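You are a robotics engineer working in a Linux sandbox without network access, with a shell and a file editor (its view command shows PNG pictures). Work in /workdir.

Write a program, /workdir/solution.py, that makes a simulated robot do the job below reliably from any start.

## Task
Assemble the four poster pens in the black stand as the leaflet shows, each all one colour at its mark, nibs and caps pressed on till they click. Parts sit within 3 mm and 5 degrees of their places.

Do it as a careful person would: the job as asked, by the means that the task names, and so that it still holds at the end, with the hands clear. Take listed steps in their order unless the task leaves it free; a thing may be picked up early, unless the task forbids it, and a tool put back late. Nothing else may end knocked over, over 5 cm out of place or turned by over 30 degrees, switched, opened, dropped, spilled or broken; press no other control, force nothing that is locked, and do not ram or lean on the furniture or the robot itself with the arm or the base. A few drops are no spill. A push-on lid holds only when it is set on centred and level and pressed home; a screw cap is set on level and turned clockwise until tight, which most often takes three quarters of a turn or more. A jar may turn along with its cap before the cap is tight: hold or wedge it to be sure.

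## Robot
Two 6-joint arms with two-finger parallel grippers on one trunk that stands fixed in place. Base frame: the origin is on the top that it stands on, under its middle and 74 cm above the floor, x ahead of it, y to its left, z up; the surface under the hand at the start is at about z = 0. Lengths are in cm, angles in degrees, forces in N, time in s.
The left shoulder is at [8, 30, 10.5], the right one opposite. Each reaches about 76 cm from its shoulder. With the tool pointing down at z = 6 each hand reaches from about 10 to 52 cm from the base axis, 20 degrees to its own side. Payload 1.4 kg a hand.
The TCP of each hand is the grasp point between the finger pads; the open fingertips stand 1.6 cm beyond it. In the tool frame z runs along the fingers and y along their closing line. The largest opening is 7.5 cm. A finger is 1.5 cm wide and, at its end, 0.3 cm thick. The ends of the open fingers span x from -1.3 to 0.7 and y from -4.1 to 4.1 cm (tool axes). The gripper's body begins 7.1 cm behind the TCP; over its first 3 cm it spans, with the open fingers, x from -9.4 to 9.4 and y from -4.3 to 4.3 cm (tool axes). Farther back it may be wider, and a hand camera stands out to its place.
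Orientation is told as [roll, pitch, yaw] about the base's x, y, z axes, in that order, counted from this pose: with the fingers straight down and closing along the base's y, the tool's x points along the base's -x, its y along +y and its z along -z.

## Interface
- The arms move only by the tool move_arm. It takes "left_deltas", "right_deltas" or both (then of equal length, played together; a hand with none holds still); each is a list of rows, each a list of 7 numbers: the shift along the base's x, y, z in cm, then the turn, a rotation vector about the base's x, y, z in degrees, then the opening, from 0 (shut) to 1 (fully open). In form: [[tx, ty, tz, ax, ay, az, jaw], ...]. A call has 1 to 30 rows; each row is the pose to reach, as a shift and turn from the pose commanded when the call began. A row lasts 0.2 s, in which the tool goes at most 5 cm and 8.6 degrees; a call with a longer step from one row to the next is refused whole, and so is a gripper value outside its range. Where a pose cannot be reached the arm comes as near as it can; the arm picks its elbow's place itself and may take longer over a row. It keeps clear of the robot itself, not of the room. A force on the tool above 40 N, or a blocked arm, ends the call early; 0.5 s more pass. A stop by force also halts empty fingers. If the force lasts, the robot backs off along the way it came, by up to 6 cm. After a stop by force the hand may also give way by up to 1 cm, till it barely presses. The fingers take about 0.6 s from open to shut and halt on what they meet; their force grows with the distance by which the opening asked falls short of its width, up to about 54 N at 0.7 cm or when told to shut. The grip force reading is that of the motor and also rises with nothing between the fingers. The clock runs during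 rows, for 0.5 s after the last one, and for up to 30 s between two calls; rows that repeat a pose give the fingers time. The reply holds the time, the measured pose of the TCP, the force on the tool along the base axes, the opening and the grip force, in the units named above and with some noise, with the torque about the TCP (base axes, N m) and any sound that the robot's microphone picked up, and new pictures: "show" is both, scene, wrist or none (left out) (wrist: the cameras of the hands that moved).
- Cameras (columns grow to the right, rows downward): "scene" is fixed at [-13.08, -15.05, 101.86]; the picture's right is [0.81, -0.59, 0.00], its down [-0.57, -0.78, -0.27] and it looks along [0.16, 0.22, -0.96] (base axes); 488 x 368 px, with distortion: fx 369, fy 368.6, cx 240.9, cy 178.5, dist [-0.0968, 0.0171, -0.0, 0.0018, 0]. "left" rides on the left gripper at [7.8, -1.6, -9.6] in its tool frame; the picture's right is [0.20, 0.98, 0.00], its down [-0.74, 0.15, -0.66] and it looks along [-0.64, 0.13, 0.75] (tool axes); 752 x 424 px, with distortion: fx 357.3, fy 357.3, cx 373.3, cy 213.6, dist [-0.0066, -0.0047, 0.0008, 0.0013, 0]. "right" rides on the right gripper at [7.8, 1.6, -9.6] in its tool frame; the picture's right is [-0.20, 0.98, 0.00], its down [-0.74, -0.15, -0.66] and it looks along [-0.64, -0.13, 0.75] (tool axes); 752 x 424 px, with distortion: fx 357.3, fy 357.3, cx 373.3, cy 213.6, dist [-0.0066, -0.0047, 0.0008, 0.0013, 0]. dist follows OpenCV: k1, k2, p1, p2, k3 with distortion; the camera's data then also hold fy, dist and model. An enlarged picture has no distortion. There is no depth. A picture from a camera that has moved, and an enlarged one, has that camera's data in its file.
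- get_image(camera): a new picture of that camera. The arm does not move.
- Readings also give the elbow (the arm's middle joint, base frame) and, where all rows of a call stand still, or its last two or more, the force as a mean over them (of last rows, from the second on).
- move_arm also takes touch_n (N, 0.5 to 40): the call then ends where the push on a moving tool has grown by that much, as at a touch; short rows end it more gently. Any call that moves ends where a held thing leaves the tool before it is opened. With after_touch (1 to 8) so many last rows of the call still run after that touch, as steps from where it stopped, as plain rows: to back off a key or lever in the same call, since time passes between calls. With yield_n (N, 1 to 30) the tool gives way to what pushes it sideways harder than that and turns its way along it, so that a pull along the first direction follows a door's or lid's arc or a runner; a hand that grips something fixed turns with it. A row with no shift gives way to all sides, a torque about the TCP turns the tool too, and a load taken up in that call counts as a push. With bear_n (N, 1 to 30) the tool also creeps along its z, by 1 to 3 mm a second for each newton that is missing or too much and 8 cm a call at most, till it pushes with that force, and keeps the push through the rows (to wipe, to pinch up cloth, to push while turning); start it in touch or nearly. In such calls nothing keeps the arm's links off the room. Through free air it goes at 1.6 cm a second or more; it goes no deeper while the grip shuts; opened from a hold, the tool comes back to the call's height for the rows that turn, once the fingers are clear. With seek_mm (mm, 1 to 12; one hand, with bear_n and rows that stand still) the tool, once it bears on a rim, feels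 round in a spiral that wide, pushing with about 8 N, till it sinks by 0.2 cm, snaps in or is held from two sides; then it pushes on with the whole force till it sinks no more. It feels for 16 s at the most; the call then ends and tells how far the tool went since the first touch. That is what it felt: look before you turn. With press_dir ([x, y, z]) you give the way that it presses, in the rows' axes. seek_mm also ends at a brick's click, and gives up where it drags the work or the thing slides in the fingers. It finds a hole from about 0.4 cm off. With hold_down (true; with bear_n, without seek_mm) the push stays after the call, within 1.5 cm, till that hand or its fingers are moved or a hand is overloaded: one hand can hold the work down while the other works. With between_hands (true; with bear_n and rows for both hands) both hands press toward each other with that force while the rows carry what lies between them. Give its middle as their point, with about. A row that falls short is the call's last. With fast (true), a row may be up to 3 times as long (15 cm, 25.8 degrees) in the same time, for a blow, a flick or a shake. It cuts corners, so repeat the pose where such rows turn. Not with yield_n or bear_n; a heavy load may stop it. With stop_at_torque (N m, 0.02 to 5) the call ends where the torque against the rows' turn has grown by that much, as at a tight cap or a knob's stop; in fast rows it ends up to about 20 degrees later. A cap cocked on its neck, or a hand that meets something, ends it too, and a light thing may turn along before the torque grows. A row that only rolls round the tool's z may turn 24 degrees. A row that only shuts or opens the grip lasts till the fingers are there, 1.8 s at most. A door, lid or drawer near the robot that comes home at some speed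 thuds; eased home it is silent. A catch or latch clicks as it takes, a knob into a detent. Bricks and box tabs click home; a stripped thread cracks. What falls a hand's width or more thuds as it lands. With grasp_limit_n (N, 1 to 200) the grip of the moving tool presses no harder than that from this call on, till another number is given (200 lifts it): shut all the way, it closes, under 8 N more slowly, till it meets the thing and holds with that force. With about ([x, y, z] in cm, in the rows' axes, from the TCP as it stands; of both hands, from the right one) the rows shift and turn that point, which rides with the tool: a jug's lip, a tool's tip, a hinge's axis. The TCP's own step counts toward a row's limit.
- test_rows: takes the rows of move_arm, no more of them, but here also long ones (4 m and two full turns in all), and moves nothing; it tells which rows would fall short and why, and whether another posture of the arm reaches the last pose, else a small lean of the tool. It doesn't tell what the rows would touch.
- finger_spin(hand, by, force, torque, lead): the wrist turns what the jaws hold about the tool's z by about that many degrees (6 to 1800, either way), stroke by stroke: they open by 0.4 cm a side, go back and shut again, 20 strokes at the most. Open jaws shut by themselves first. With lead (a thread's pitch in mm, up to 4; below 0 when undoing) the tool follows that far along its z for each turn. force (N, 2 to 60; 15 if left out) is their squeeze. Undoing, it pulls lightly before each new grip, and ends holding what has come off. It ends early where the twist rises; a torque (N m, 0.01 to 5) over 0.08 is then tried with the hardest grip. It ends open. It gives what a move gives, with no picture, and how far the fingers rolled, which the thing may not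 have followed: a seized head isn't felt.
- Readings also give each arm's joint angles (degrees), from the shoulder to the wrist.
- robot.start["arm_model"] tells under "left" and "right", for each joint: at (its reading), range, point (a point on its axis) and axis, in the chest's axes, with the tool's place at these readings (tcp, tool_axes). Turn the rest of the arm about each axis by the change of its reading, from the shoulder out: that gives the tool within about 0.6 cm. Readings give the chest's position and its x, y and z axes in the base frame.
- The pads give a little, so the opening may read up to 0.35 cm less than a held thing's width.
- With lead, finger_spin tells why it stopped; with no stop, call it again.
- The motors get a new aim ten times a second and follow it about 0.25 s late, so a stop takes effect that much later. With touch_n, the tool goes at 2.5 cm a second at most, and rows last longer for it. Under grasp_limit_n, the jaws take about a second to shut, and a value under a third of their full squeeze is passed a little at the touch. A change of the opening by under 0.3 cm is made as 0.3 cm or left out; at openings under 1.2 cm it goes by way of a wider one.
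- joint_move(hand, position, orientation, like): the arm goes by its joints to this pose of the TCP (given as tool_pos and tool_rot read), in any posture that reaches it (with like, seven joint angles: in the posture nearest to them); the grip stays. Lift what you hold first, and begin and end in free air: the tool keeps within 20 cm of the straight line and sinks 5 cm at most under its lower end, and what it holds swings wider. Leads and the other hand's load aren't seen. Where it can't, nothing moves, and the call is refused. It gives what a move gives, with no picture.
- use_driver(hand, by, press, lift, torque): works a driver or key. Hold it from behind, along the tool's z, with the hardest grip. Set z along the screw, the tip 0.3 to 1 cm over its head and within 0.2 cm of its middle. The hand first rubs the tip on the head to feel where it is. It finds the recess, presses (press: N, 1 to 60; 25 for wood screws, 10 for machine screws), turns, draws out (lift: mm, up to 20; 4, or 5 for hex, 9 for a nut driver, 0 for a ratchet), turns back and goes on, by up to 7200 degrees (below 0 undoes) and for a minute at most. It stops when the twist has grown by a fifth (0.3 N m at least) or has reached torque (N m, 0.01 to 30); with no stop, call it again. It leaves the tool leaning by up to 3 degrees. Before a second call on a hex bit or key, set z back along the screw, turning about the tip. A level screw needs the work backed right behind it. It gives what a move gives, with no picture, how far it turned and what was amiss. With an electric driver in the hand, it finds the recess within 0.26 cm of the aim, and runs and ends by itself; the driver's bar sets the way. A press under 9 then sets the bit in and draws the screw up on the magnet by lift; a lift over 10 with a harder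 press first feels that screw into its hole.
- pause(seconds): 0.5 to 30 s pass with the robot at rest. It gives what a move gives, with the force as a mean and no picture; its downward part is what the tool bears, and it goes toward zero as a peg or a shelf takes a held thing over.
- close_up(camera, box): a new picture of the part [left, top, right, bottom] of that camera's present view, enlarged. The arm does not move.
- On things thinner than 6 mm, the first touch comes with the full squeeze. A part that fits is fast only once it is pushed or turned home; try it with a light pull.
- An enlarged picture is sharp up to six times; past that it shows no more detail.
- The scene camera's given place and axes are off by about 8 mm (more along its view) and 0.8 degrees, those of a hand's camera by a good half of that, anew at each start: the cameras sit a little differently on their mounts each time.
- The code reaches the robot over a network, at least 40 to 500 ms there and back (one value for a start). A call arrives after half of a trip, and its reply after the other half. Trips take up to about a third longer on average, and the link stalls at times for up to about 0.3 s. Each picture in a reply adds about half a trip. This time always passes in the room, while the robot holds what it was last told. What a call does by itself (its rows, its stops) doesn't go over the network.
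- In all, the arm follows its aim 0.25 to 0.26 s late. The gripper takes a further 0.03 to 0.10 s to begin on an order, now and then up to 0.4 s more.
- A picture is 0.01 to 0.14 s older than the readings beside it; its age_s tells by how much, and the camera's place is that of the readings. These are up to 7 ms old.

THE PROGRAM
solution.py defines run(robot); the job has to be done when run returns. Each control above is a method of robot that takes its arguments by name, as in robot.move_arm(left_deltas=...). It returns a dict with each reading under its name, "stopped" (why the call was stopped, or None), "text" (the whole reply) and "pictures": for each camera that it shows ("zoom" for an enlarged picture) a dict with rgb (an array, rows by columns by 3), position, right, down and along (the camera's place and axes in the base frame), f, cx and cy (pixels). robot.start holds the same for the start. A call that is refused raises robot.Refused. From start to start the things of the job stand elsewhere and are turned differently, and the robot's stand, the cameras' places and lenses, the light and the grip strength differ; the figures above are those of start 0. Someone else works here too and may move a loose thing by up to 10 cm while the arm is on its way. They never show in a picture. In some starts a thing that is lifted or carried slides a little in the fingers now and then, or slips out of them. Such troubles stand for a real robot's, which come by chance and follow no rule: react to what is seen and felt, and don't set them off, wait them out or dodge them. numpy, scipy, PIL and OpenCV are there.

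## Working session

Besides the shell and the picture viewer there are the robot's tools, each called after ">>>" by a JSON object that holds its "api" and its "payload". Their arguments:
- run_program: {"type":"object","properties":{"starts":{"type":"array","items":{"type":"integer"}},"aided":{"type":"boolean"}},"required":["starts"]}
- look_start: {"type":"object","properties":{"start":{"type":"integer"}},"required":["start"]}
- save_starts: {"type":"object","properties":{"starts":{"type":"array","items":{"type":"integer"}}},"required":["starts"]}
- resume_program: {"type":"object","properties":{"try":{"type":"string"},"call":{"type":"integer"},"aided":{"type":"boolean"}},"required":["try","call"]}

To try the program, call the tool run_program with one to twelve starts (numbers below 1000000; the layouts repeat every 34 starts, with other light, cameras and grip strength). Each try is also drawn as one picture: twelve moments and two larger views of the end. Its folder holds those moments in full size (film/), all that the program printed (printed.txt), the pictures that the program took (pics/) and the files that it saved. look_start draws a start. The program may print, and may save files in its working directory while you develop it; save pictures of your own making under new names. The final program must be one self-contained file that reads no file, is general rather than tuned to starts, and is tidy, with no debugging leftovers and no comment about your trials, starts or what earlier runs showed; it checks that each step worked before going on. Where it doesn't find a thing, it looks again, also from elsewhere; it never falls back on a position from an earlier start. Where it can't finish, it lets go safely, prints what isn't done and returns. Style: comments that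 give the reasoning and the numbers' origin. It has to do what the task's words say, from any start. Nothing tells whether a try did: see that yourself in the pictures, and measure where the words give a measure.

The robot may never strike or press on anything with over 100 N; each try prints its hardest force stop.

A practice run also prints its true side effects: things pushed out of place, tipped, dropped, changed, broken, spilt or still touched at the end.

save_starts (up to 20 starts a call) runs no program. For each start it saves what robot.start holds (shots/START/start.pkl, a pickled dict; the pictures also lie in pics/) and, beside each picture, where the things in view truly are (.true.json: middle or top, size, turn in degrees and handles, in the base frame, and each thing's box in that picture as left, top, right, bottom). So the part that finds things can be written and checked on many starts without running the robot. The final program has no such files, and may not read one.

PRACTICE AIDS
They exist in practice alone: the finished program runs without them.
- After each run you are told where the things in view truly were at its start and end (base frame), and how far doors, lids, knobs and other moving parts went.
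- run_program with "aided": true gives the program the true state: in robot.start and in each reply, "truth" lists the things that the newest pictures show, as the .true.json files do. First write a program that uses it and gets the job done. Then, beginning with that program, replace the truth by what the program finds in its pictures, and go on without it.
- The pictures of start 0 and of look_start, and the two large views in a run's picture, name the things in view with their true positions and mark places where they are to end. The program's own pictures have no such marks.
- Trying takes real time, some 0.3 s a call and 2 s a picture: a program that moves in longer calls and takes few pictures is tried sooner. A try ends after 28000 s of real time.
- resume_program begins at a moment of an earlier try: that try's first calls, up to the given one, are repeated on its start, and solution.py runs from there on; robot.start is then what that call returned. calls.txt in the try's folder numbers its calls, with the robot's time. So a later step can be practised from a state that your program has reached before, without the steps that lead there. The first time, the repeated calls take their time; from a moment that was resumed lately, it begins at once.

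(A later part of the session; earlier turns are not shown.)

```bash
cd /workdir; cat src/30_view.py src/35_colour.py
```

```text
# ------------------------------------------------------------------------------------------------
# Pictures, and fitting a known shape to their edges
# ------------------------------------------------------------------------------------------------

GAMMA = 1.8
CACHED_VIEWS = 5
COLOURS = ("red", "yellow", "green", "blue")


def nominal_mount(side):
    """The hand camera in the tool frame, as the robot's description gives it."""
    s = SIDES[side]
    axes = np.array([[0.203 * s, 0.979, 0], [-0.739, 0.153 * s, -0.657], [-0.643, 0.133 * s, 0.754]]).T
    return pose(Rotation.from_matrix(axes).as_matrix(), [7.82, -1.63 * s, -9.62])


class Lens:
    def __init__(self, picture):
        self.f = np.array([picture["f"], picture.get("fy", picture["f"])])
        self.centre = np.array([picture["cx"], picture["cy"]])
        self.dist = np.asarray(picture.get("dist", np.zeros(5)), float)
        self.size = np.array(picture["rgb"].shape[1::-1])

    def pixels(self, points):
        """Where points of the camera's frame appear; far outside if they are behind it."""
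        xy = np.clip(points[..., :2] / np.maximum(points[..., 2:], 1e-3), -1.6, 1.6)
        if self.dist.any():
            k1, k2, p1, p2, k3 = self.dist
            r2, cross = (xy**2).sum(-1, keepdims=True), 2 * xy[..., :1] * xy[..., 1:]
            xy = xy * (1 + r2 * (k1 + r2 * (k2 + r2 * k3))) + cross * [p1, p2] + (r2 + 2 * xy**2) * [p2, p1]
        return xy * self.f + self.centre

    def inside(self, px, border=2):
        return ((px >= border) & (px <= self.size - 1 - border)).all(-1)


def behind_hand(points, eye, opening, margin=0.12):
    """Which points of the tool frame the fingers or the rail hide from the camera at eye."""
    depth = np.maximum(points[..., 2:] - eye[2], 1e-6)
    # Each ray is tested where it passes the fingers' front face, and at fixed heights.
    front = eye[2] + depth * (eye[0] - FINGER_FRONT) / np.maximum(eye[0] - points[..., :1], 1e-6)
    z = np.concatenate([np.clip(front, -6.2, 1.6), 0 * front + np.linspace(1.6 + margin, -6.2, 24)], -1)
    back, thick = finger_at(z)
    share = (z - eye[2]) / depth
    x = eye[0] + share * (points[..., :1] - eye[0])
    y = abs(eye[1] + share * (points[..., 1:2] - eye[1])) - opening / 2
    solid = (x < FINGER_FRONT + margin) & (x > back - margin) & (y > -margin) & (y < thick + margin)
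    solid[..., -1] |= (x[..., -1] < FINGER_FRONT - 2.6) & (y[..., -1] < 2.6)
    return (solid & (share < 1)).any(-1) | (points[..., 2] < -6)


class View(Lens):
    """A hand camera's picture with the arm's readings, placed by the arm's calibration."""

    def __init__(self, picture, arm):
        super().__init__(picture)
        self.arm, self.q, self.opening = arm, arm.q.copy(), arm.opening
        self.rgb, self.white = picture["rgb"], arm.white
        self.zoom = self.f[0] / arm.lens.f[0]
        self.place()

    def place(self):
        frames = self.arm.true_links(self.q)
        self.tool, self.upper_arm = frames[6], Rod(*carry(frames[1], [0 * Z, UPPER_ARM * Z]), 3.9)
        self.camera = self.tool @ self.arm.mount

    @property
    @functools.lru_cache(CACHED_VIEWS)
    def smooth(self):
        return cv2.GaussianBlur(self.rgb.astype(np.float32), (0, 0), 0.8)

    @property
    @functools.lru_cache(CACHED_VIEWS)
    def light(self):
        """The picture in linear light, where blur spreads an edge evenly to both sides."""
        return cv2.GaussianBlur(np.float32(np.arange(256) ** GAMMA)[self.rgb], (0, 0), 0.8)

    def eye_in(self, at):
        return carry(inverse(at), self.camera[None, :3, 3])[0]

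    def project(self, points):
        into = inverse(self.camera)
        return self.pixels(points @ into[:3, :3].T + into[:3, 3])

    def sees(self, points, solids=(), margin=0.12):
        """Which points are in the picture and hidden neither by the arm nor by these solids."""
        into = inverse(self.tool)
        seen = self.inside(self.project(points))
        seen &= ~behind_hand(points @ into[:3, :3].T + into[:3, 3], self.arm.mount[:3, 3], self.opening, margin)
        return seen & ~in_shadow(points, self.camera[:3, 3], [self.upper_arm, *solids], margin)


def in_shadow(points, eye, solids, margin):
    """Which points have one of the solids between them and the eye (by marching along the rays)."""
    flat = points.reshape(-1, 3)
    hidden = np.zeros(len(flat), bool)
    way, far = unit(eye - flat), length(eye - flat)
    for solid in solids:
        closest = np.clip(((solid.middle - flat) * way).sum(-1), 0, far)
        near = np.flatnonzero(~hidden & (length(flat + way * closest[:, None] - solid.middle) < solid.span + margin))
        gone = np.maximum(closest[near] - solid.span, 3 * margin + 0.1)
        for _ in range(24):
            if not len(near):
                break
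            gap = solid.distance(flat[near] + way[near] * gone[:, None])
            hidden[near[gap < margin]] = True
            gone = gone + np.maximum(gap, 0.15)
            on = (gap >= margin) & (gone < np.minimum(far[near], closest[near] + solid.span))
            near, gone = near[on], gone[on]
    return hidden.reshape(points.shape[:-1])


def sample(image, px):
    """The image at sub-pixel places (any shape of n x m x 2, or n x 2)."""
    flat = px.reshape(-1, 2).astype(np.float32)
    padded = np.resize(flat, (len(flat) // 1000 + 1, 1000, 2))
    values = cv2.remap(image, padded, None, cv2.INTER_LINEAR, borderMode=cv2.BORDER_REPLICATE)
    return values.reshape((-1,) + image.shape[2:])[:len(flat)].reshape(px.shape[:-1] + image.shape[2:])


def find_edges(view, px, normal, reach, suits=None):
    """The best edge across each outline point: its offset in pixels and its weight (0 to 1).

    suits(inner, outer) rates the colours on the two sides of a candidate."""
    half = int(np.ceil(reach)) + 4
    offsets = np.arange(-half - 4, half + 0.1, 0.5)
    places = px[:, None] + normal[:, None] * offsets[:, None]
    lengthwise = normal[:, None, ::-1] * [1.5, -1.5]
    light = sum(sample(view.light, places + k * lengthwise) for k in (-1, 0, 1)) / 3
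    profile = light ** (1 / GAMMA)
    slope = length(profile[:, 2:] - profile[:, :-2])[:, 4:-4]
    offsets, inner, outer = offsets[5:-5], profile[:, :-10], profile[:, 10:]
    # Contrast counts against the brightness, so that edges in the shade are found too.
    contrast = slope / (8 + 0.06 * length(profile[:, 5:-5]))
    merit = contrast / (contrast + 0.5) * (1 if suits is None else suits(inner, outer))
    peak = (slope >= np.roll(slope, 1, 1)) & (slope >= np.roll(slope, -1, 1)) & (abs(offsets) <= reach)
    best = np.argmax(merit * peak * np.exp(-0.5 * (offsets / reach) ** 2), 1)
    rows = np.arange(len(px))
    close = abs(offsets - offsets[best, None]) <= 2.5
    rise = (light[:, 2:] - light[:, :-2])[:, 4:-4]
    slope = (rise * unit(rise[rows, best, None])).sum(-1) * close
    share = np.maximum(slope - 0.6 * slope.max(1, keepdims=True), 0) + 1e-9 * close
    weight = (merit * peak)[rows, best]
    return (share * offsets).sum(1) / share.sum(1), np.clip((weight - 0.12) / 0.45, 0, 1)


class Fit:
    """A fitted pose and its covariance (in its own axes); the share of its outline's points that was
    found, the same for the edges that run across its z, and the number of points."""

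    def __init__(self, at, covariance, hits, across):
        self.pose, self.covariance, self.count = at, covariance, len(hits)
        self.found, self.ends = hits.sum() / max(len(hits), 1), (hits & across).sum() / max(across.sum(), 1)


def fit_outline(views, outline, start, spread, reach, prior=None):
    """Moves a pose till the outline lies on the pictures' edges.

    outline(view, pose) gives the visible edge points, their tangents and outward directions (all
    in the shape's frame), and a colour test. spread is how far (cm and degrees, own axes) the pose
    may be from prior; reach is how far the edges may be at first, in cm."""
    at, prior = start, start if prior is None else prior
    stiffness = np.diag(1 / np.asarray(spread, float) ** 2)
    information, hits, across = stiffness, np.zeros(0, bool), np.zeros(0, bool)
    for shrink in (1, 1, 0.6, 0.35, 0.2, 0.1, 0):
        edges = []
        for view in views:
            points, tangents, outward, suits = outline(view, at)
            if not len(points):
                continue
            into = inverse(view.camera) @ at
            px = view.pixels(carry(into, points))
            normal = unit(view.pixels(carry(into, points + 0.01 * tangents)) - px)[:, ::-1] * [1, -1]
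            normal *= np.sign(((view.pixels(carry(into, points + 0.01 * outward)) - px) * normal).sum(1))[:, None]
            window = np.clip(shrink * reach * view.f[0] / np.median(carry(into, points)[:, 2]), 2.0, 45)
            miss, weight = find_edges(view, px, normal, window, suits)
            nudged = view.pixels(carry(into @ twist(0.001 * np.eye(6)), points))
            edges.append(((((nudged - px) * normal).sum(-1) / 0.001).T, miss, weight, np.full(len(px), window),
                          abs(tangents[:, 2]) < 0.3))
        if not edges:
            break
        rows, misses, weights, windows, across = map(np.concatenate, zip(*edges))
        drift, move = untwist(inverse(prior) @ at), np.zeros(6)
        for scale in (1, 0.5, 0.3, 0.25, 0.25):
            left = misses - rows @ move
            # Neighbouring edge points share their errors, so each counts as if good to 1.5 pixels.
            trust = weights / (1 + (left / (scale * windows + 0.2)) ** 2) ** 2 / 1.5**2
            information = (rows.T * trust) @ rows + stiffness
            move = np.linalg.solve(information, (rows.T * trust) @ misses - stiffness @ drift)
        at = at @ twist(move)
        hits = (abs(misses - rows @ move) < 1.2) & (weights > 0.15)
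    return Fit(at, np.linalg.inv(information), hits, across)


# Hue (degrees), its tolerance and the least saturation of the four colours once the light's cast is
# taken out. Yellow needs the most saturation, to tell it from the wooden racks (hue 30, 0.2 to 0.5).
HUES = np.float32([0, 50, 130, 220])
HUE_TOLERANCE = np.float32([17, 14, 28, 24])
LEAST_SATURATION = np.float32([0.42, 0.52, 0.33, 0.33])
CLIPPED, BLEACHED = 247, 222  # some cameras' brightest values are as low as 230
GLARE = np.float32(0.45)
TINTS = unit(np.array([[2.0, -1, -1], [1, 1, -2], [-1, 2, -1], [-1, 0, 1]]))  # the colours' directions from grey


def ramp(value, low, high):
    return np.clip((value - low) / (high - low), 0, 1)


def white_of(rgb):
    """The light's colour: the table and the leaflet are grey and fill most of any picture."""
    pixels = rgb[::6, ::6].reshape(-1, 3).astype(float)
    top, low = pixels.max(1), pixels.min(1)
    grey = (top > 70) & (top < 245) & (low > 0.62 * top)
    return np.median(pixels[grey] / top[grey, None], 0) if grey.sum() > 300 else None


def hsv_of(rgb, white):
    """Hue, saturation and value without the light's cast. Channels that sunlight has clipped are put
    back as in grey, or in a hue of 40 degrees, between those of wood and yellow."""
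    clipped = np.moveaxis(rgb > CLIPPED, -1, 0)
    red, green, blue = np.moveaxis(np.asarray(rgb, np.float32) / np.float32(white) / 255, -1, 0)
    blue = np.maximum(blue, clipped[2] * np.minimum(red, green))
    green = np.maximum(green, clipped[1] * clipped[0] * blue)
    red = np.maximum(red, clipped[0] * (green + np.float32(0.48) * (green - blue)))
    return cv2.cvtColor(np.stack([red, green, blue], -1).reshape(1, -1, 3), cv2.COLOR_RGB2HSV).reshape(rgb.shape)


def colour_shares(rgb, white):
    """How well each pixel matches each of the four colours (last axis, 0 to 1)."""
    hsv = hsv_of(rgb, white)
    off_hue = abs((hsv[..., :1] - HUES + 180) % 360 - 180) / HUE_TOLERANCE
    shares = (ramp(off_hue, 1.25, 0.75) * ramp(hsv[..., 1:2] - LEAST_SATURATION, -0.08, 0.08)
              * ramp(hsv[..., 2:] * hsv[..., 1:2], 0.035, 0.08)).astype(np.float32)
    # In the sun yellow bleaches to white, so glare may or may not be yellow.
    shares[..., 1] = np.maximum(shares[..., 1], GLARE * (rgb[..., :2].min(-1) > BLEACHED))
    return shares


@functools.lru_cache(CACHED_VIEWS)
def shares_of(view):
    return colour_shares(view.smooth, view.white)


def brighter_outside(inner, outer):
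    return ramp(outer.sum(-1) / (inner.sum(-1) + 1), 1.0, 1.25)


def finger_outline(view, _at=None):
    """The fingers' outer edges and tips, in the tool frame."""
    z = np.r_[np.linspace(1.4, 0, 12), np.linspace(-0.25, -4.8, 22)]
    points, tangents, outward = [], [], []
    for s in (-1, 1):
        edge, next_edge = (np.c_[np.full(len(z), FINGER_FRONT), s * (view.opening / 2 + finger_at(at)[1]), at]
                           for at in (z, z - 0.01))
        points += [edge, [[FINGER_FRONT - 0.08, s * (view.opening / 2 + y), 1.58] for y in (0.08, 0.11, 0.14, 0.17)]]
        tangents += [unit(next_edge - edge), [Y] * 4]
        outward += [[s * Y] * len(z), [Z] * 4]
    return np.vstack(points), np.vstack(tangents), np.vstack(outward), brighter_outside


def find_mount(views):
    """Where the camera sits on the hand (it is up to 1.3 cm off), from the fingers in its pictures."""
    shifts = grid(*[np.arange(-1.56, 1.6, 0.12)] * 3)
    score = np.zeros(len(shifts))
    for view in views:
        points, tangents, outward, _ = finger_outline(view)
        into = inverse(view.arm.mount)
        px = view.pixels(carry(into, points))
        normal = unit(view.pixels(carry(into, points + 0.01 * tangents)) - px)[:, ::-1] * [1, -1]
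        normal *= np.sign(((view.pixels(carry(into, points + 0.01 * outward)) - px) * normal).sum(1))[:, None]
        light = cv2.GaussianBlur(np.log(view.smooth.max(-1) + 20), (0, 0), 1.8 * view.zoom)
        slopes = np.dstack(np.gradient(light)[::-1]) * view.zoom
        moved = view.pixels(carry(into, points + shifts[:, None]))
        score += (np.clip((sample(slopes, moved) * normal).sum(-1), -0.04, 0.06) * view.inside(moved)).mean(1)
    tool = views[0].tool
    fit = fit_outline(views, finger_outline, tool @ shift(shifts[score.argmax()]), [0.5] * 3 + [0.3] * 3, 0.15, tool)
    return inverse(fit.pose) @ views[0].camera, fit.found


# ------------------------------------------------------------------------------------------------
# The stand. Its frame lies on the table under its middle, x along the row, the marks towards -y.
# The measures come from enlarged pictures of it.
# ------------------------------------------------------------------------------------------------

STAND_SIZE = np.array([19.95, 7.16, 3.7])
SLOT_X = np.array([-7.5, -2.5, 2.5, 7.5])
HOLE_Y, HOLE_RADIUS, HOLE_FLOOR = 0.41, 0.945, 1.0
MARK_Y, MARK_SIZE, MARK_TOP = -2.19, np.array([2.783, 1.79]), 3.85


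def rectangle(middle, size, count):
    """Points along a level rectangle's sides, with tangents and outward directions."""
    outward = np.repeat([X, Y, -X, -Y], count, 0)
    tangents = np.cross(Z, outward)
    lengthwise = np.tile(np.linspace(-0.88, 0.88, count), 4)[:, None]
    return middle + (outward + lengthwise * tangents) * np.r_[np.asarray(size) / 2, 0], tangents, outward


def circle(middle, radius, count):
    angles = 2 * np.pi * np.arange(count) / count
    outward = np.c_[np.cos(angles), np.sin(angles), np.zeros(count)]
    return middle + radius * outward, np.cross(Z, outward), outward


def stand_outline(solids=()):
    """For fit_outline; solids are what may hide parts of the stand."""

    def outline(view, at):
        eye = view.eye_in(at)
        pieces, kinds = [], []
        for colour, x in enumerate(SLOT_X):
            pieces += [rectangle([x, MARK_Y, MARK_TOP], MARK_SIZE, 9), circle([x, HOLE_Y, STAND_SIZE[2]], HOLE_RADIUS, 24)]
            kinds += [colour] * 36 + [-1] * 24
        points, tangents, outward = rectangle([0, 0, STAND_SIZE[2]], STAND_SIZE[:2], 24)
        points[((eye - points) * outward).sum(1) > 0, 2] = 0
        pieces.append((points, tangents, outward))
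        points, tangents, outward = (np.vstack(part) for part in zip(*pieces))
        seen = view.sees(carry(at, points), solids, 0.15)
        kinds = np.array(kinds + [-1] * 96)[seen]

        def suits(inner, outer):
            rows = np.arange(len(kinds))
            own = colour_shares(inner, view.white)[rows, :, kinds] * ramp(inner.max(-1) / (outer.max(-1) + 1), 1, 1.3)
            return np.where(kinds[:, None] >= 0, own, brighter_outside(inner, outer))

        return points[seen], tangents[seen], outward[seen], suits

    return outline


def blobs(view, least=25):
    """For each colour, the middles and areas of its patches in the picture."""
    found = []
    for colour in range(4):
        _, _, stats, middles = cv2.connectedComponentsWithStats((shares_of(view)[..., colour] > 0.5).astype(np.uint8))
        big = [k for k in np.argsort(-stats[:, 4]) if k and stats[k, 4] >= least][:12]
        found.append(middles[big])
    return found


def on_plane(view, px, height):
    """The points at this height that lie behind these pixels (the slight distortion is ignored)."""
    rays = np.c_[(px - view.centre) / view.f, np.ones(len(px))] @ view.camera[:3, :3].T
    eye = view.camera[:3, 3]
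    return eye + rays * ((height - eye[2]) / np.minimum(rays[:, 2], -1e-3))[:, None]


def find_stand(view):
    """Looks for the stand anywhere in a picture, even before the arm is calibrated."""
    spots = [on_plane(view, px, MARK_TOP) for px in blobs(view)]
    on_mark = np.vstack([grid([x - 0.9, x, x + 0.9], [MARK_Y - 0.4, MARK_Y + 0.4], [0]) for x in SLOT_X])
    black = np.vstack([grid([-5, 0, 5], [MARK_Y, HOLE_Y, 2.4], [0]), grid(SLOT_X, [HOLE_Y, 2.4], [0])])
    grey = np.median(view.smooth.max(-1))
    best, best_score = None, 0.6
    for i, j in itertools.combinations(range(4), 2):
        for a, b in itertools.product(spots[i], spots[j]):
            # An arm that is 2 cm off in height makes things look up to a fifth larger or smaller.
            scale = length(b - a) / (SLOT_X[j] - SLOT_X[i])
            if not 0.78 < scale < 1.3:
                continue
            heading = turn(2, np.degrees(np.arctan2(*(b - a)[1::-1])))
            places = carry(shift(a) @ heading, scale * (np.vstack([on_mark, black]) - [SLOT_X[i], MARK_Y, 0]))
            seen, px = view.sees(places), view.project(places)
            match = sample(shares_of(view), px[:24])[np.arange(24), np.repeat(range(4), 6)] * seen[:24]
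            dark = ramp(sample(view.smooth, px[24:]).max(-1) / grey, 1.0, 0.8)[seen[24:]]
            score = match.sum() / max(seen[:24].sum(), 20) * dark.sum() / max(len(dark), 8)
            if score > best_score:
                # Undo the scale by sliding the stand along the line of sight.
                eye, middle = view.camera[:3, 3], carry(shift(a) @ heading, [[-scale * SLOT_X[i], -scale * MARK_Y, 0]])[0]
                best, best_score = shift(eye + (middle - eye) / scale - MARK_TOP * Z) @ heading, score
    if best is None:
        return None
    fit = fit_outline([view], stand_outline(), best, [1.5] * 3 + [5] * 3, 0.7)
    return fit if fit.found > 0.5 and fit.count > 120 else None
```

```bash
cd /workdir; cat src/40_arm.py src/45_calib.py src/50_parts.py
```

```text
# ------------------------------------------------------------------------------------------------
# One arm: its readings, its calibration and its moves
# ------------------------------------------------------------------------------------------------

class Trouble(Exception):
    """A step did not work out; the caller looks again and retries."""


class Arm:
    def __init__(self, robot, side):
        self.robot, self.side = robot, side
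        self.lens = Lens(robot.start["pictures"][side])
        self.white = np.ones(3)
        self.mount = self.finger_mount = nominal_mount(side)
        # The calibration, and a correction of it that holds where the hand is now.
        self.errors, self.base, self.local = np.zeros(6), np.eye(4), np.eye(4)
        self.part, self.held = None, None  # what it holds, and that thing's pose in the tool frame
        self.interim = self.snapped = self.adrift = False
        self.refused = []  # postures at which the robot would not go on
        self.read(robot.start)
        self.home = self.command = self.origin = self.q  # origin: from where the robot counts its rows
        self.jaw, self.tare = self.opening, self.force

    def read(self, reply):
        turned = Rotation.from_euler("xyz", reply[self.side + "_tool_rot"], degrees=True).as_matrix()
        self.q = backward(self.side, pose(turned, reply[self.side + "_tool_pos"]) @ FINGERS_DOWN)
        self.opening, self.force = reply[self.side + "_gripper_width"], reply[self.side + "_ft_force"][2]
        self.reply = reply
        self.snapped |= any(line.startswith("heard") and ("snap" in line or "click" in line)
                            for line in reply.get("text", "").splitlines())

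    def true_links(self, q):
        return [self.local @ self.base @ frame for frame in links(self.side, q + self.errors + sag(q))]

    def true_tool(self, q):
        return self.local @ self.base @ forward(self.side, q + self.errors + sag(q))

    def joints_for(self, tool):
        q = backward(self.side, inverse(self.local @ self.base) @ tool) - self.errors
        return q - sag(q - sag(q))

    def room(self, q):
        """Degrees left to the nearest end of a joint's range: that of the command, or the joint's true stop."""
        return np.minimum(joint_room(q), joint_room(q + self.errors))

    @property
    def tool(self):
        return self.true_tool(self.q)

    @property
    def bearing(self):
        """Whether the hand bears down on something; in free air the reading wanders by up to 4 N."""
        return self.force - self.tare > 7

    def play(self, rows, jaw=None, **options):
        """Commands these joint poses, one every 0.2 s; False if the robot cut that short."""
        self.jaw = self.jaw if jaw is None else jaw
        for first in range(0, len(rows), 30):
            chunk = np.array(rows[first:first + 30])
            steps = step_between(forward(self.side, self.origin), forward(self.side, chunk))
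            deltas = np.c_[steps, np.full(len(chunk), np.clip(self.jaw / FULL_OPENING, 0, 1))].tolist()
            try:
                reply = self.robot.move_arm(**{self.side + "_deltas": deltas}, **options)
            except self.robot.Refused as refusal:
                raise Trouble("the %s arm refused a move: %s" % (self.side, refusal)) from refusal
            self.read(reply)
            self.command = self.origin = chunk[-1]
            note_text(reply, self)
            # Where the joints' errors add up to 6 cm, the robot takes the arm for blocked although it has
            # arrived, and counts the next rows from the reading.
            if "blocked" in (reply["stopped"] or "") and length((self.q - self.command) * HAND_TRAVEL) < 3:
                self.origin = self.q
            elif reply["stopped"] or "out of reach" in reply["text"]:
                note("STOP", [l for l in reply["text"].split("\n") if "reach" in l], reply["stopped"], chunk[-1])
                self.refused += [self.q] * ("would meet" in reply["text"])
                self.command, self.origin, self.adrift = self.q, self.q, True  # where the command stopped is not told
                return False
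        return True

    def follow(self, way, speed=2.5):
        rows = []
        for a, b in zip([self.command, *way[1:]], way[1:]):
            q = np.linspace(a, b, 20)
            steps = step_between(forward(self.side, q[:-1]), forward(self.side, q[1:]))
            count = int(19 * max(length(steps[:, :3]).max() / speed, length(steps[:, 3:]).max() / (2.8 * speed))) + 1
            rows += list(np.linspace(a, b, count + 1)[1:])
        if not self.play(rows + rows[-1:]):
            return False
        self.tare = self.force
        if self.adrift:  # only this control takes a pose rather than a step
            at = forward(self.side, self.command) @ FINGERS_DOWN
            angles = Rotation.from_matrix(at[:3, :3]).as_euler("xyz", degrees=True)
            with contextlib.suppress(self.robot.Refused):
                self.read(self.robot.joint_move(hand=self.side, position=at[:3, 3].tolist(), orientation=angles.tolist(),
                                                like=list(self.reply[self.side + "_joint angles"])))
                note("resync", self.q - self.command)
                self.origin, self.adrift = self.command, False
        return True

    def slide(self, goal, speed=0.8, **options):
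        """Moves the tool along a straight line. The command keeps its lead over the reading, which is
        what gravity and friction take; so repeating the move makes up for what is left."""
        step = step_between(self.tool, goal)
        count = int(max(length(step[:3]), length(step[3:]) / 4) / speed) + 1
        rows = self.joints_for(stepped(self.tool, step * np.linspace(0, 1, count + 1)[1:, None]))
        if self.room(rows).min() < -1:
            raise Trouble("the %s arm cannot reach" % self.side)
        if not self.play(rows[[*range(count), -1]] + self.command - self.q, **options):
            raise Trouble("the %s arm was stopped" % self.side)
        note_miss(self.miss(goal))
        return self.miss(goal)

    def miss(self, goal):
        """How far the held part's foot, or else the fingertips, still have to go."""
        point = [self.held[:3, 3] if self.part else FINGERTIP]
        return (carry(goal, point) - carry(self.tool, point))[0]

    def settle(self, goal, within, tries):
        """Repeats a move till it ends near enough (sideways, in height): the joints stick and slip."""
        for _ in range(tries):
            miss = self.slide(goal)
            if length(miss[:2]) < within[0] and abs(miss[2]) < within[1]:
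                return True
            if self.bearing and miss[2] < 0:
                break
        return False

    def set_jaw(self, opening, **options):
        change = abs(opening - self.jaw)
        if 0.03 < change < 0.35:  # the gripper does not make small changes
            self.play([self.command], jaw=opening + 0.7)
        if change > 0.03 or options:
            self.play([self.command], jaw=opening, **options)

    def look(self):
        picture = self.robot.get_image(camera=self.side)["pictures"][self.side]
        white = white_of(picture["rgb"])
        self.white = self.white if white is None else white
        return View(picture, self)

    def zoom(self, px, times):
        half = self.lens.size / 2 / times
        middle = np.clip(px, half, self.lens.size - half)
        box = [int(v) for v in np.r_[middle - half, middle + half]]
        return View(self.robot.close_up(camera=self.side, box=box)["pictures"]["zoom"], self)

    def frame(self, points, margin):
        """An enlarged picture of these points, with a margin in cm round them."""
        points = carry(inverse(self.tool @ self.mount), points)
        px, spare = self.lens.pixels(points), margin * self.lens.f / points[:, 2:]
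        low, high = np.maximum((px - spare).min(0), 0), np.minimum((px + spare).max(0), self.lens.size)
        return self.zoom((low + high) / 2, np.clip((self.lens.size / np.maximum(high - low, 1)).min(), 1.2, 5))

# ------------------------------------------------------------------------------------------------
# Calibration. A joint's reading is off by a nearly constant angle (at the wrist up to 10 degrees) and
# an arm's foot by some centimetres; pictures of the stand from different postures give both away.
# ------------------------------------------------------------------------------------------------

def calibrate(arms, marks, sightings):
    """Sets both arms' errors and camera mounts; gives the landmarks' poses and each sighting's misfit.

    marks are the landmarks' rough poses. A sighting is a landmark's number, a view, the landmark's
    pose in that view's camera frame, and that pose's covariance."""
    numbers, views, seen, covariances = zip(*sightings)
    # Play in the gears is not modelled; it adds about 0.5 mm and 0.15 degrees.
    scales = np.linalg.inv(np.linalg.cholesky(np.array(covariances) + np.diag([0.05] * 3 + [0.15] * 3) ** 2))
    joints, foot, mount = [0.6, 0.6, 0.5, 4, 3, 3], [2.5, 1, 0.5, 0.3, 0.8, 0.01], [0.06] * 3 + [0.3] * 3
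    spread = np.array(2 * (joints + foot + mount) + len(marks) * [9, 9, 30])
    q = np.array([view.q for view in views])

    def marks_at(x):
        moves = x[36:].reshape(-1, 3)
        return np.array(marks) @ shift(moves * [1, 1, 0]) @ turn(2, moves[:, 2])

    def misfits(x):
        cameras = np.zeros((len(views), 4, 4))
        for arm, own in zip(arms, x[:36].reshape(2, 3, 6)):
            middle = shift([6, 30 * SIDES[arm.side], 10.5])
            arm.errors, arm.base = own[0], middle @ twist(own[1]) @ inverse(middle)
            arm.mount = arm.finger_mount @ twist(own[2])
            mine = np.array([view.arm is arm for view in views])
            cameras[mine] = arm.true_tool(q[mine]) @ arm.mount
        return (scales @ untwist(inverse(cameras @ np.array(seen)) @ marks_at(x)[list(numbers)])[..., None])[..., 0]

    def residuals(x):
        # In the starting posture the errors cancel at the TCP to about 2 mm; that ties the room to the robot.
        sighted = misfits(x).ravel()
        tied = [(arm.true_tool(arm.home) - forward(arm.side, arm.home))[:3, 3] / [0.3, 0.2, 0.15] for arm in arms]
        return np.concatenate([sighted, x / spread, *tied])

    x = np.zeros(len(spread))
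    for loss in ("soft_l1", "cauchy"):
        x = least_squares(residuals, x, x_scale=spread, loss=loss, f_scale=3, max_nfev=40).x
    return marks_at(x), length(misfits(x))


def levelled(at, height=0.0):
    return shift([*at[:2, 3], height]) @ turn(2, np.degrees(np.arctan2(at[1, 0], at[0, 0])))


# ------------------------------------------------------------------------------------------------
# The leaflet (an obstacle, with pens printed on it) and the two wooden racks
# ------------------------------------------------------------------------------------------------

LEAFLET_WIDTH, LEAFLET_SLOPE = 42.0, 30.0


def rays_of(view, px):
    xy = (px - view.centre) / view.f
    for _ in range(2):
        xy = xy + (px - view.pixels(np.c_[xy, np.ones(len(xy))])) / view.f
    return unit(np.c_[xy, np.ones(len(xy))]) @ view.camera[:3, :3].T


def textured_points(views):
    """Points in space of the picture features that two views share."""
    sift, matcher, features, cloud = cv2.SIFT_create(700), cv2.BFMatcher(), [], [np.zeros((0, 3))]
    for view in views:
        keys, codes = sift.detectAndCompute(cv2.cvtColor(view.rgb, cv2.COLOR_RGB2GRAY), None)
        if len(keys) > 10:
            features.append((view.camera[:3, 3], rays_of(view, np.array([k.pt for k in keys])), codes))
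    for (eye, rays, codes), (other_eye, other_rays, other_codes) in itertools.combinations(features, 2):
        pairs = [(m.queryIdx, m.trainIdx) for m, n in matcher.knnMatch(codes, other_codes, 2)
                 if m.distance < 0.75 * n.distance]
        if not pairs:
            continue
        a, b = rays[np.array(pairs)[:, 0]], other_rays[np.array(pairs)[:, 1]]
        normal = np.cross(a, b)
        reach = np.cross(other_eye - eye, [b, a]) * normal / np.maximum((normal**2).sum(1, keepdims=True), 1e-9)
        here, there = eye + a * reach[0].sum(1)[:, None], other_eye + b * reach[1].sum(1)[:, None]
        good = (length(here - there) < 0.4) & (length(normal) > 0.25) & (reach.sum(2) > 14).all(0)
        cloud.append((here + there)[good] / 2)
    return np.vstack(cloud)


def find_leaflet(views, random):
    """The leaflet as a slab: it is the one large printed plane that leans back and faces the robot."""
    cloud = textured_points(views)
    cloud = cloud[(cloud[:, 2] > 1) & (cloud[:, 2] < LEAFLET_SLOPE) & (abs(cloud[:, 0] - 45) < 25)]
    cloud = cloud[np.unique(np.round(cloud), axis=0, return_index=True)[1]]
    if len(cloud) < 40:
        return None
    a, b, c = cloud[random.integers(len(cloud), size=(3, 1500))]
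    normals = unit(np.cross(b - a, c - a))
    near = (abs(((cloud - a[:, None]) * normals[:, None]).sum(-1)) < 0.5) & (abs(normals[:, :1]) > 0.5)
    on = near[near.sum(1).argmax()]
    if on.sum() < 40:
        return None
    for _ in range(3):
        middle = cloud[on].mean(0)
        normal = np.linalg.svd(cloud[on] - middle, full_matrices=False)[2][2]
        on = abs((cloud - middle) @ normal) < 0.5
    face = along(normal * -np.sign(normal[0]), middle)  # its x points down the slope
    low, high = np.percentile(carry(inverse(face), cloud[on])[:, 1], [2, 98])
    foot, unseen = -middle[2] / face[2, 0], max(LEAFLET_WIDTH - (high - low), 2)
    return Box(face @ shift([foot - LEAFLET_SLOPE / 2, (low + high) / 2, -4]),
               (LEAFLET_SLOPE + 1, high - low + 2 * unseen, 8), 0.3)

# ------------------------------------------------------------------------------------------------
# The pens' parts are turned shapes. A part's frame lies at the end that goes down, z along its axis.
# ------------------------------------------------------------------------------------------------

AIR, TINTED, WHITE, MOUTH = range(4)


class Shape:
    """profile: radius, height and the look of the surface from there on, from the bottom to the top."""

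    def __init__(self, name, profile, rods, sunk, lying):
        self.name, self.rods, self.sunk, self.lying = name, rods, sunk, lying
        self.r, self.z, looks = np.array(profile, float).T
        self.looks, self.length, self.radius = looks[:-1].astype(int), self.z[-1], self.r.max()
        self.slopes = unit(np.c_[np.diff(self.r), np.diff(self.z)])
        self.normals = self.slopes[:, ::-1] * [1, -1]
        self.rings = np.array([circle(z * Z, r, 16)[0] for r, z in zip(self.r, self.z)])
        self.skin = np.linspace(self.rings[:-1], self.rings[1:], 12).reshape(-1, 3)

    def balls(self, at):
        return np.vstack([ball_chain(*carry(at, [low * Z, high * Z]), radius, int((high - low) / radius) + 2)
                          for radius, low, high in self.rods])

    def hull(self, at):
        return carry(at, self.rings.reshape(-1, 3))

    def middle(self, at):
        return carry(at, [self.length / 2 * Z])[0]

    def end_for_end(self, at):
        return at @ shift(self.length * Z) @ turn(1, 180)

    def cast(self, eye, rays):
        """How far these unit rays go till they hit the shape (inf if they miss), and what they hit."""
        (nr, nz), r0, z0 = self.normals.T, self.r[:-1], self.z[:-1]
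        # On a cone, nr * radius = level - nz * z; squared, that is a quadratic in the distance.
        level, climb = nr * r0 + nz * (z0 - eye[2]), -nz * rays[:, 2:]
        a = nr**2 * (rays[:, :2] ** 2).sum(1, keepdims=True) - climb**2
        b = nr**2 * (rays[:, :2] @ eye[:2])[:, None] - level * climb
        root = b**2 - a * (nr**2 * (eye[:2] @ eye[:2]) - level**2)
        far = (-b + np.array([-1, 1])[:, None, None] * np.sqrt(np.maximum(root, 0))) / np.where(abs(a) < 1e-12, 1e-12, a)
        hits = eye + far[..., None] * rays[:, None]
        dr, dz = length(hits[..., :2]) - r0, hits[..., 2] - z0
        run = dr * self.slopes[:, 0] + dz * self.slopes[:, 1]
        on = (abs(dr * nr + dz * nz) < 1e-4) & (run >= 0) & (run <= np.hypot(np.diff(self.r), np.diff(self.z)))
        far = np.where(on, far, np.inf).min(0)
        return far.min(1), np.where(np.isfinite(far.min(1)), self.looks[far.argmin(1)], AIR)

    def edges(self, eye, blur):
        """Outline and colour borders as seen from eye: points, tangents, outward directions, inner look.

        Edges of strips that look narrower than the angle blur (radians) are left out."""
        heading, away = np.arctan2(eye[1], eye[0]), np.hypot(*eye[:2]) + 1e-9
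        pieces = []
        for k, (nr, nz) in enumerate(self.normals):
            count = int(abs(self.z[k + 1] - self.z[k]) * (9 if self.length < 5 else 5))
            cosine = (nr * self.r[k] + nz * (self.z[k] - eye[2])) / (nr * away) if count else 1
            for side in (-1, 1) if abs(cosine) < 1 else ():
                angle, share = heading + side * np.arccos(cosine), (np.arange(count)[:, None] + 0.5) / count
                radial = np.array([np.cos(angle), np.sin(angle), 0])
                a, b = (self.r[j] * radial + self.z[j] * Z for j in (k, k + 1))
                pieces.append((a + share * (b - a), np.tile(unit(b - a), (count, 1)),
                               np.tile(nr * radial + nz * Z, (count, 1)), np.full(count, self.looks[k])))
        for k in range(1, len(self.looks)):
            points, tangents, radial = circle(self.z[k] * Z, self.r[k], int(8 + 44 * self.r[k]))
            below, above = (nr * radial + nz * Z for nr, nz in self.normals[k - 1:k + 1])
            faces = [((eye - points) * normal).sum(1) > 0 for normal in (below, above)]
            (dr, dz), (next_dr, next_dz) = self.slopes[k - 1:k + 1]
            looks = self.looks[k - 1:k + 1]
            rim = (faces[0] != faces[1]) & (dr * next_dz - dz * next_dr > 0)
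            pieces.append((points[rim], tangents[rim], (below + above)[rim], np.where(faces[0], *looks)[rim]))
            onward, both = (dr + next_dr) * radial + (dz + next_dz) * Z, faces[0] & faces[1]
            for inner, sign in zip(looks, (1, -1)) if looks[0] != looks[1] else ():
                if inner == MOUTH or MOUTH not in looks:
                    pieces.append((points[both], tangents[both], sign * onward[both], np.full(both.sum(), inner)))
        points, tangents, outward, looks = map(np.concatenate, zip(*pieces))
        rays = unit(points - eye)
        across = unit(np.cross(rays, tangents))
        across *= np.sign((across * outward).sum(1, keepdims=True))
        free = self.cast(eye, unit(rays + 3e-4 * across))[0] > length(points - eye) - 0.15
        free &= self.cast(eye, unit(rays - blur * across))[1] == looks
        return points[free], tangents[free], outward[free], looks[free]


# Measured in enlarged pictures. The rods (radius, from, to) stand in for the shape as an obstacle.
BARREL = Shape("barrel", [(0, 0, TINTED), (0.82, 0, TINTED), (0.9, 0.1, TINTED), (0.9, 5.73, WHITE), (0.9, 6.34, TINTED),
                          (0.9, 9.2, TINTED), (0.715, 9.2, MOUTH), (0, 9.2, AIR)], [(0.9, 0, 9.2)], 1.8, (90, 75, 105))
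CORE = Shape("core", [(0, 0, TINTED), (0.51, 0, TINTED), (0.58, 0.12, TINTED), (0.58, 7.78, TINTED), (0.51, 7.9, TINTED),
                      (0, 7.9, AIR)], [(0.58, 0, 7.9)], 1.8, (90, 72))
NIB = Shape("nib", [(0, 0, WHITE), (0.5, 0, WHITE), (0.63, 0.15, WHITE), (0.63, 0.8, WHITE), (0.9, 0.8, TINTED),
                    (0.9, 1.08, WHITE), (0.68, 1.08, WHITE), (0.68, 2.4, WHITE), (0.405, 3.1, WHITE), (0.32, 3.1, TINTED),
                    (0.32, 3.6, TINTED), (0.095, 4.1, TINTED), (0, 4.1, AIR)],
            [(0.67, 0, 2.6), (0.9, 0.8, 1.1), (0.4, 2.6, 4.1)], 0.8, (99, 70, 120))
CAP = Shape("cap", [(0, 0, MOUTH), (0.76, 0, TINTED), (0.975, 0, TINTED), (0.975, 3.75, TINTED), (0.88, 4.0, TINTED),
                    (0, 4.0, AIR)], [(0.98, 0, 4.0)], 0, (90, 60, 120))
SHAPES = (BARREL, CORE, NIB, CAP)


class Part:
    def __init__(self, shape, colour):
        self.shape, self.colour, self.name = shape, colour, COLOURS[colour] + " " + shape.name
        self.pose = None  # not known, or in a hand
        self.fitted, self.clicked, self.last_place = False, False, None
        # It is sought till there is evidence enough for its place (score) and its way round (certainty).
        self.sought, self.score, self.certainty = True, 0, 0
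        self.trouble, self.failures = None, 0
        self.moves, self.mover = 0, None  # how often it was put down, and by which arm last
        self.tried = []  # the tool's poses in which it was to be gripped

    def solids(self, at=None):
        at = self.pose if at is None else at
        return [] if at is None else [Rod(*carry(at, [low * Z, high * Z]), radius, self.colour)
                                      for radius, low, high in self.shape.rods]

    def lose(self, near):
        self.pose, self.last_place = None, near[:3, 3]
        self.sought, self.score, self.fitted, self.clicked = True, 0, False, False

    def move_to(self, at):
        """A core's ends are alike; a cap that is found where it was keeps its way round."""
        stayed = self.pose is not None and length(self.shape.middle(at) - self.shape.middle(self.pose)) < 1.5
        self.certainty = self.certainty * stayed if self.shape is CAP else 1
        axis = Z if self.shape is CORE else self.pose[:3, 2] if self.shape is CAP and stayed else at[:3, 2]
        self.pose = at if at[:3, 2] @ axis >= 0 else self.shape.end_for_end(at)

    def weigh(self, at, evidence):
        """Adds evidence that at is the right way round; gives the way that is now the likelier."""
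        total = min(self.certainty, 1.5) + evidence
        self.certainty = abs(total)
        return at if total >= 0 else self.shape.end_for_end(at)

    def outline(self, solids=()):
        """For fit_outline; solids are what may hide the part."""

        def outline(view, at):
            points, tangents, outward, looks = self.shape.edges(view.eye_in(at), 4 / view.f[0])
            seen = view.sees(carry(at, points), solids, 0.06)
            looks = looks[seen, None]

            def suits(inner, outer):
                own, beyond = (colour_shares(side, view.white)[..., self.colour] for side in (inner, outer))
                pale = ramp(inner.min(-1) / (inner.max(-1) + 1), 0.45, 0.65) * ramp(inner.max(-1), 45, 75)
                # The glossy sides mirror the table; there, the colour 4 pixels further in has to do.
                change = np.log((inner + 8) / (outer + 8)) @ TINTS[self.colour]
                own = np.maximum(own, np.pad(own, ((0, 0), (8, 0)))[:, :-8] * ramp(change, 0.03, 0.15))
                return np.select([looks == TINTED, looks == WHITE], [own * (1 - 0.5 * beyond), pale],
                                 0.4 + 0.6 * beyond * brighter_outside(inner, outer))

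            return points[seen], tangents[seen], outward[seen], suits

        return outline
```

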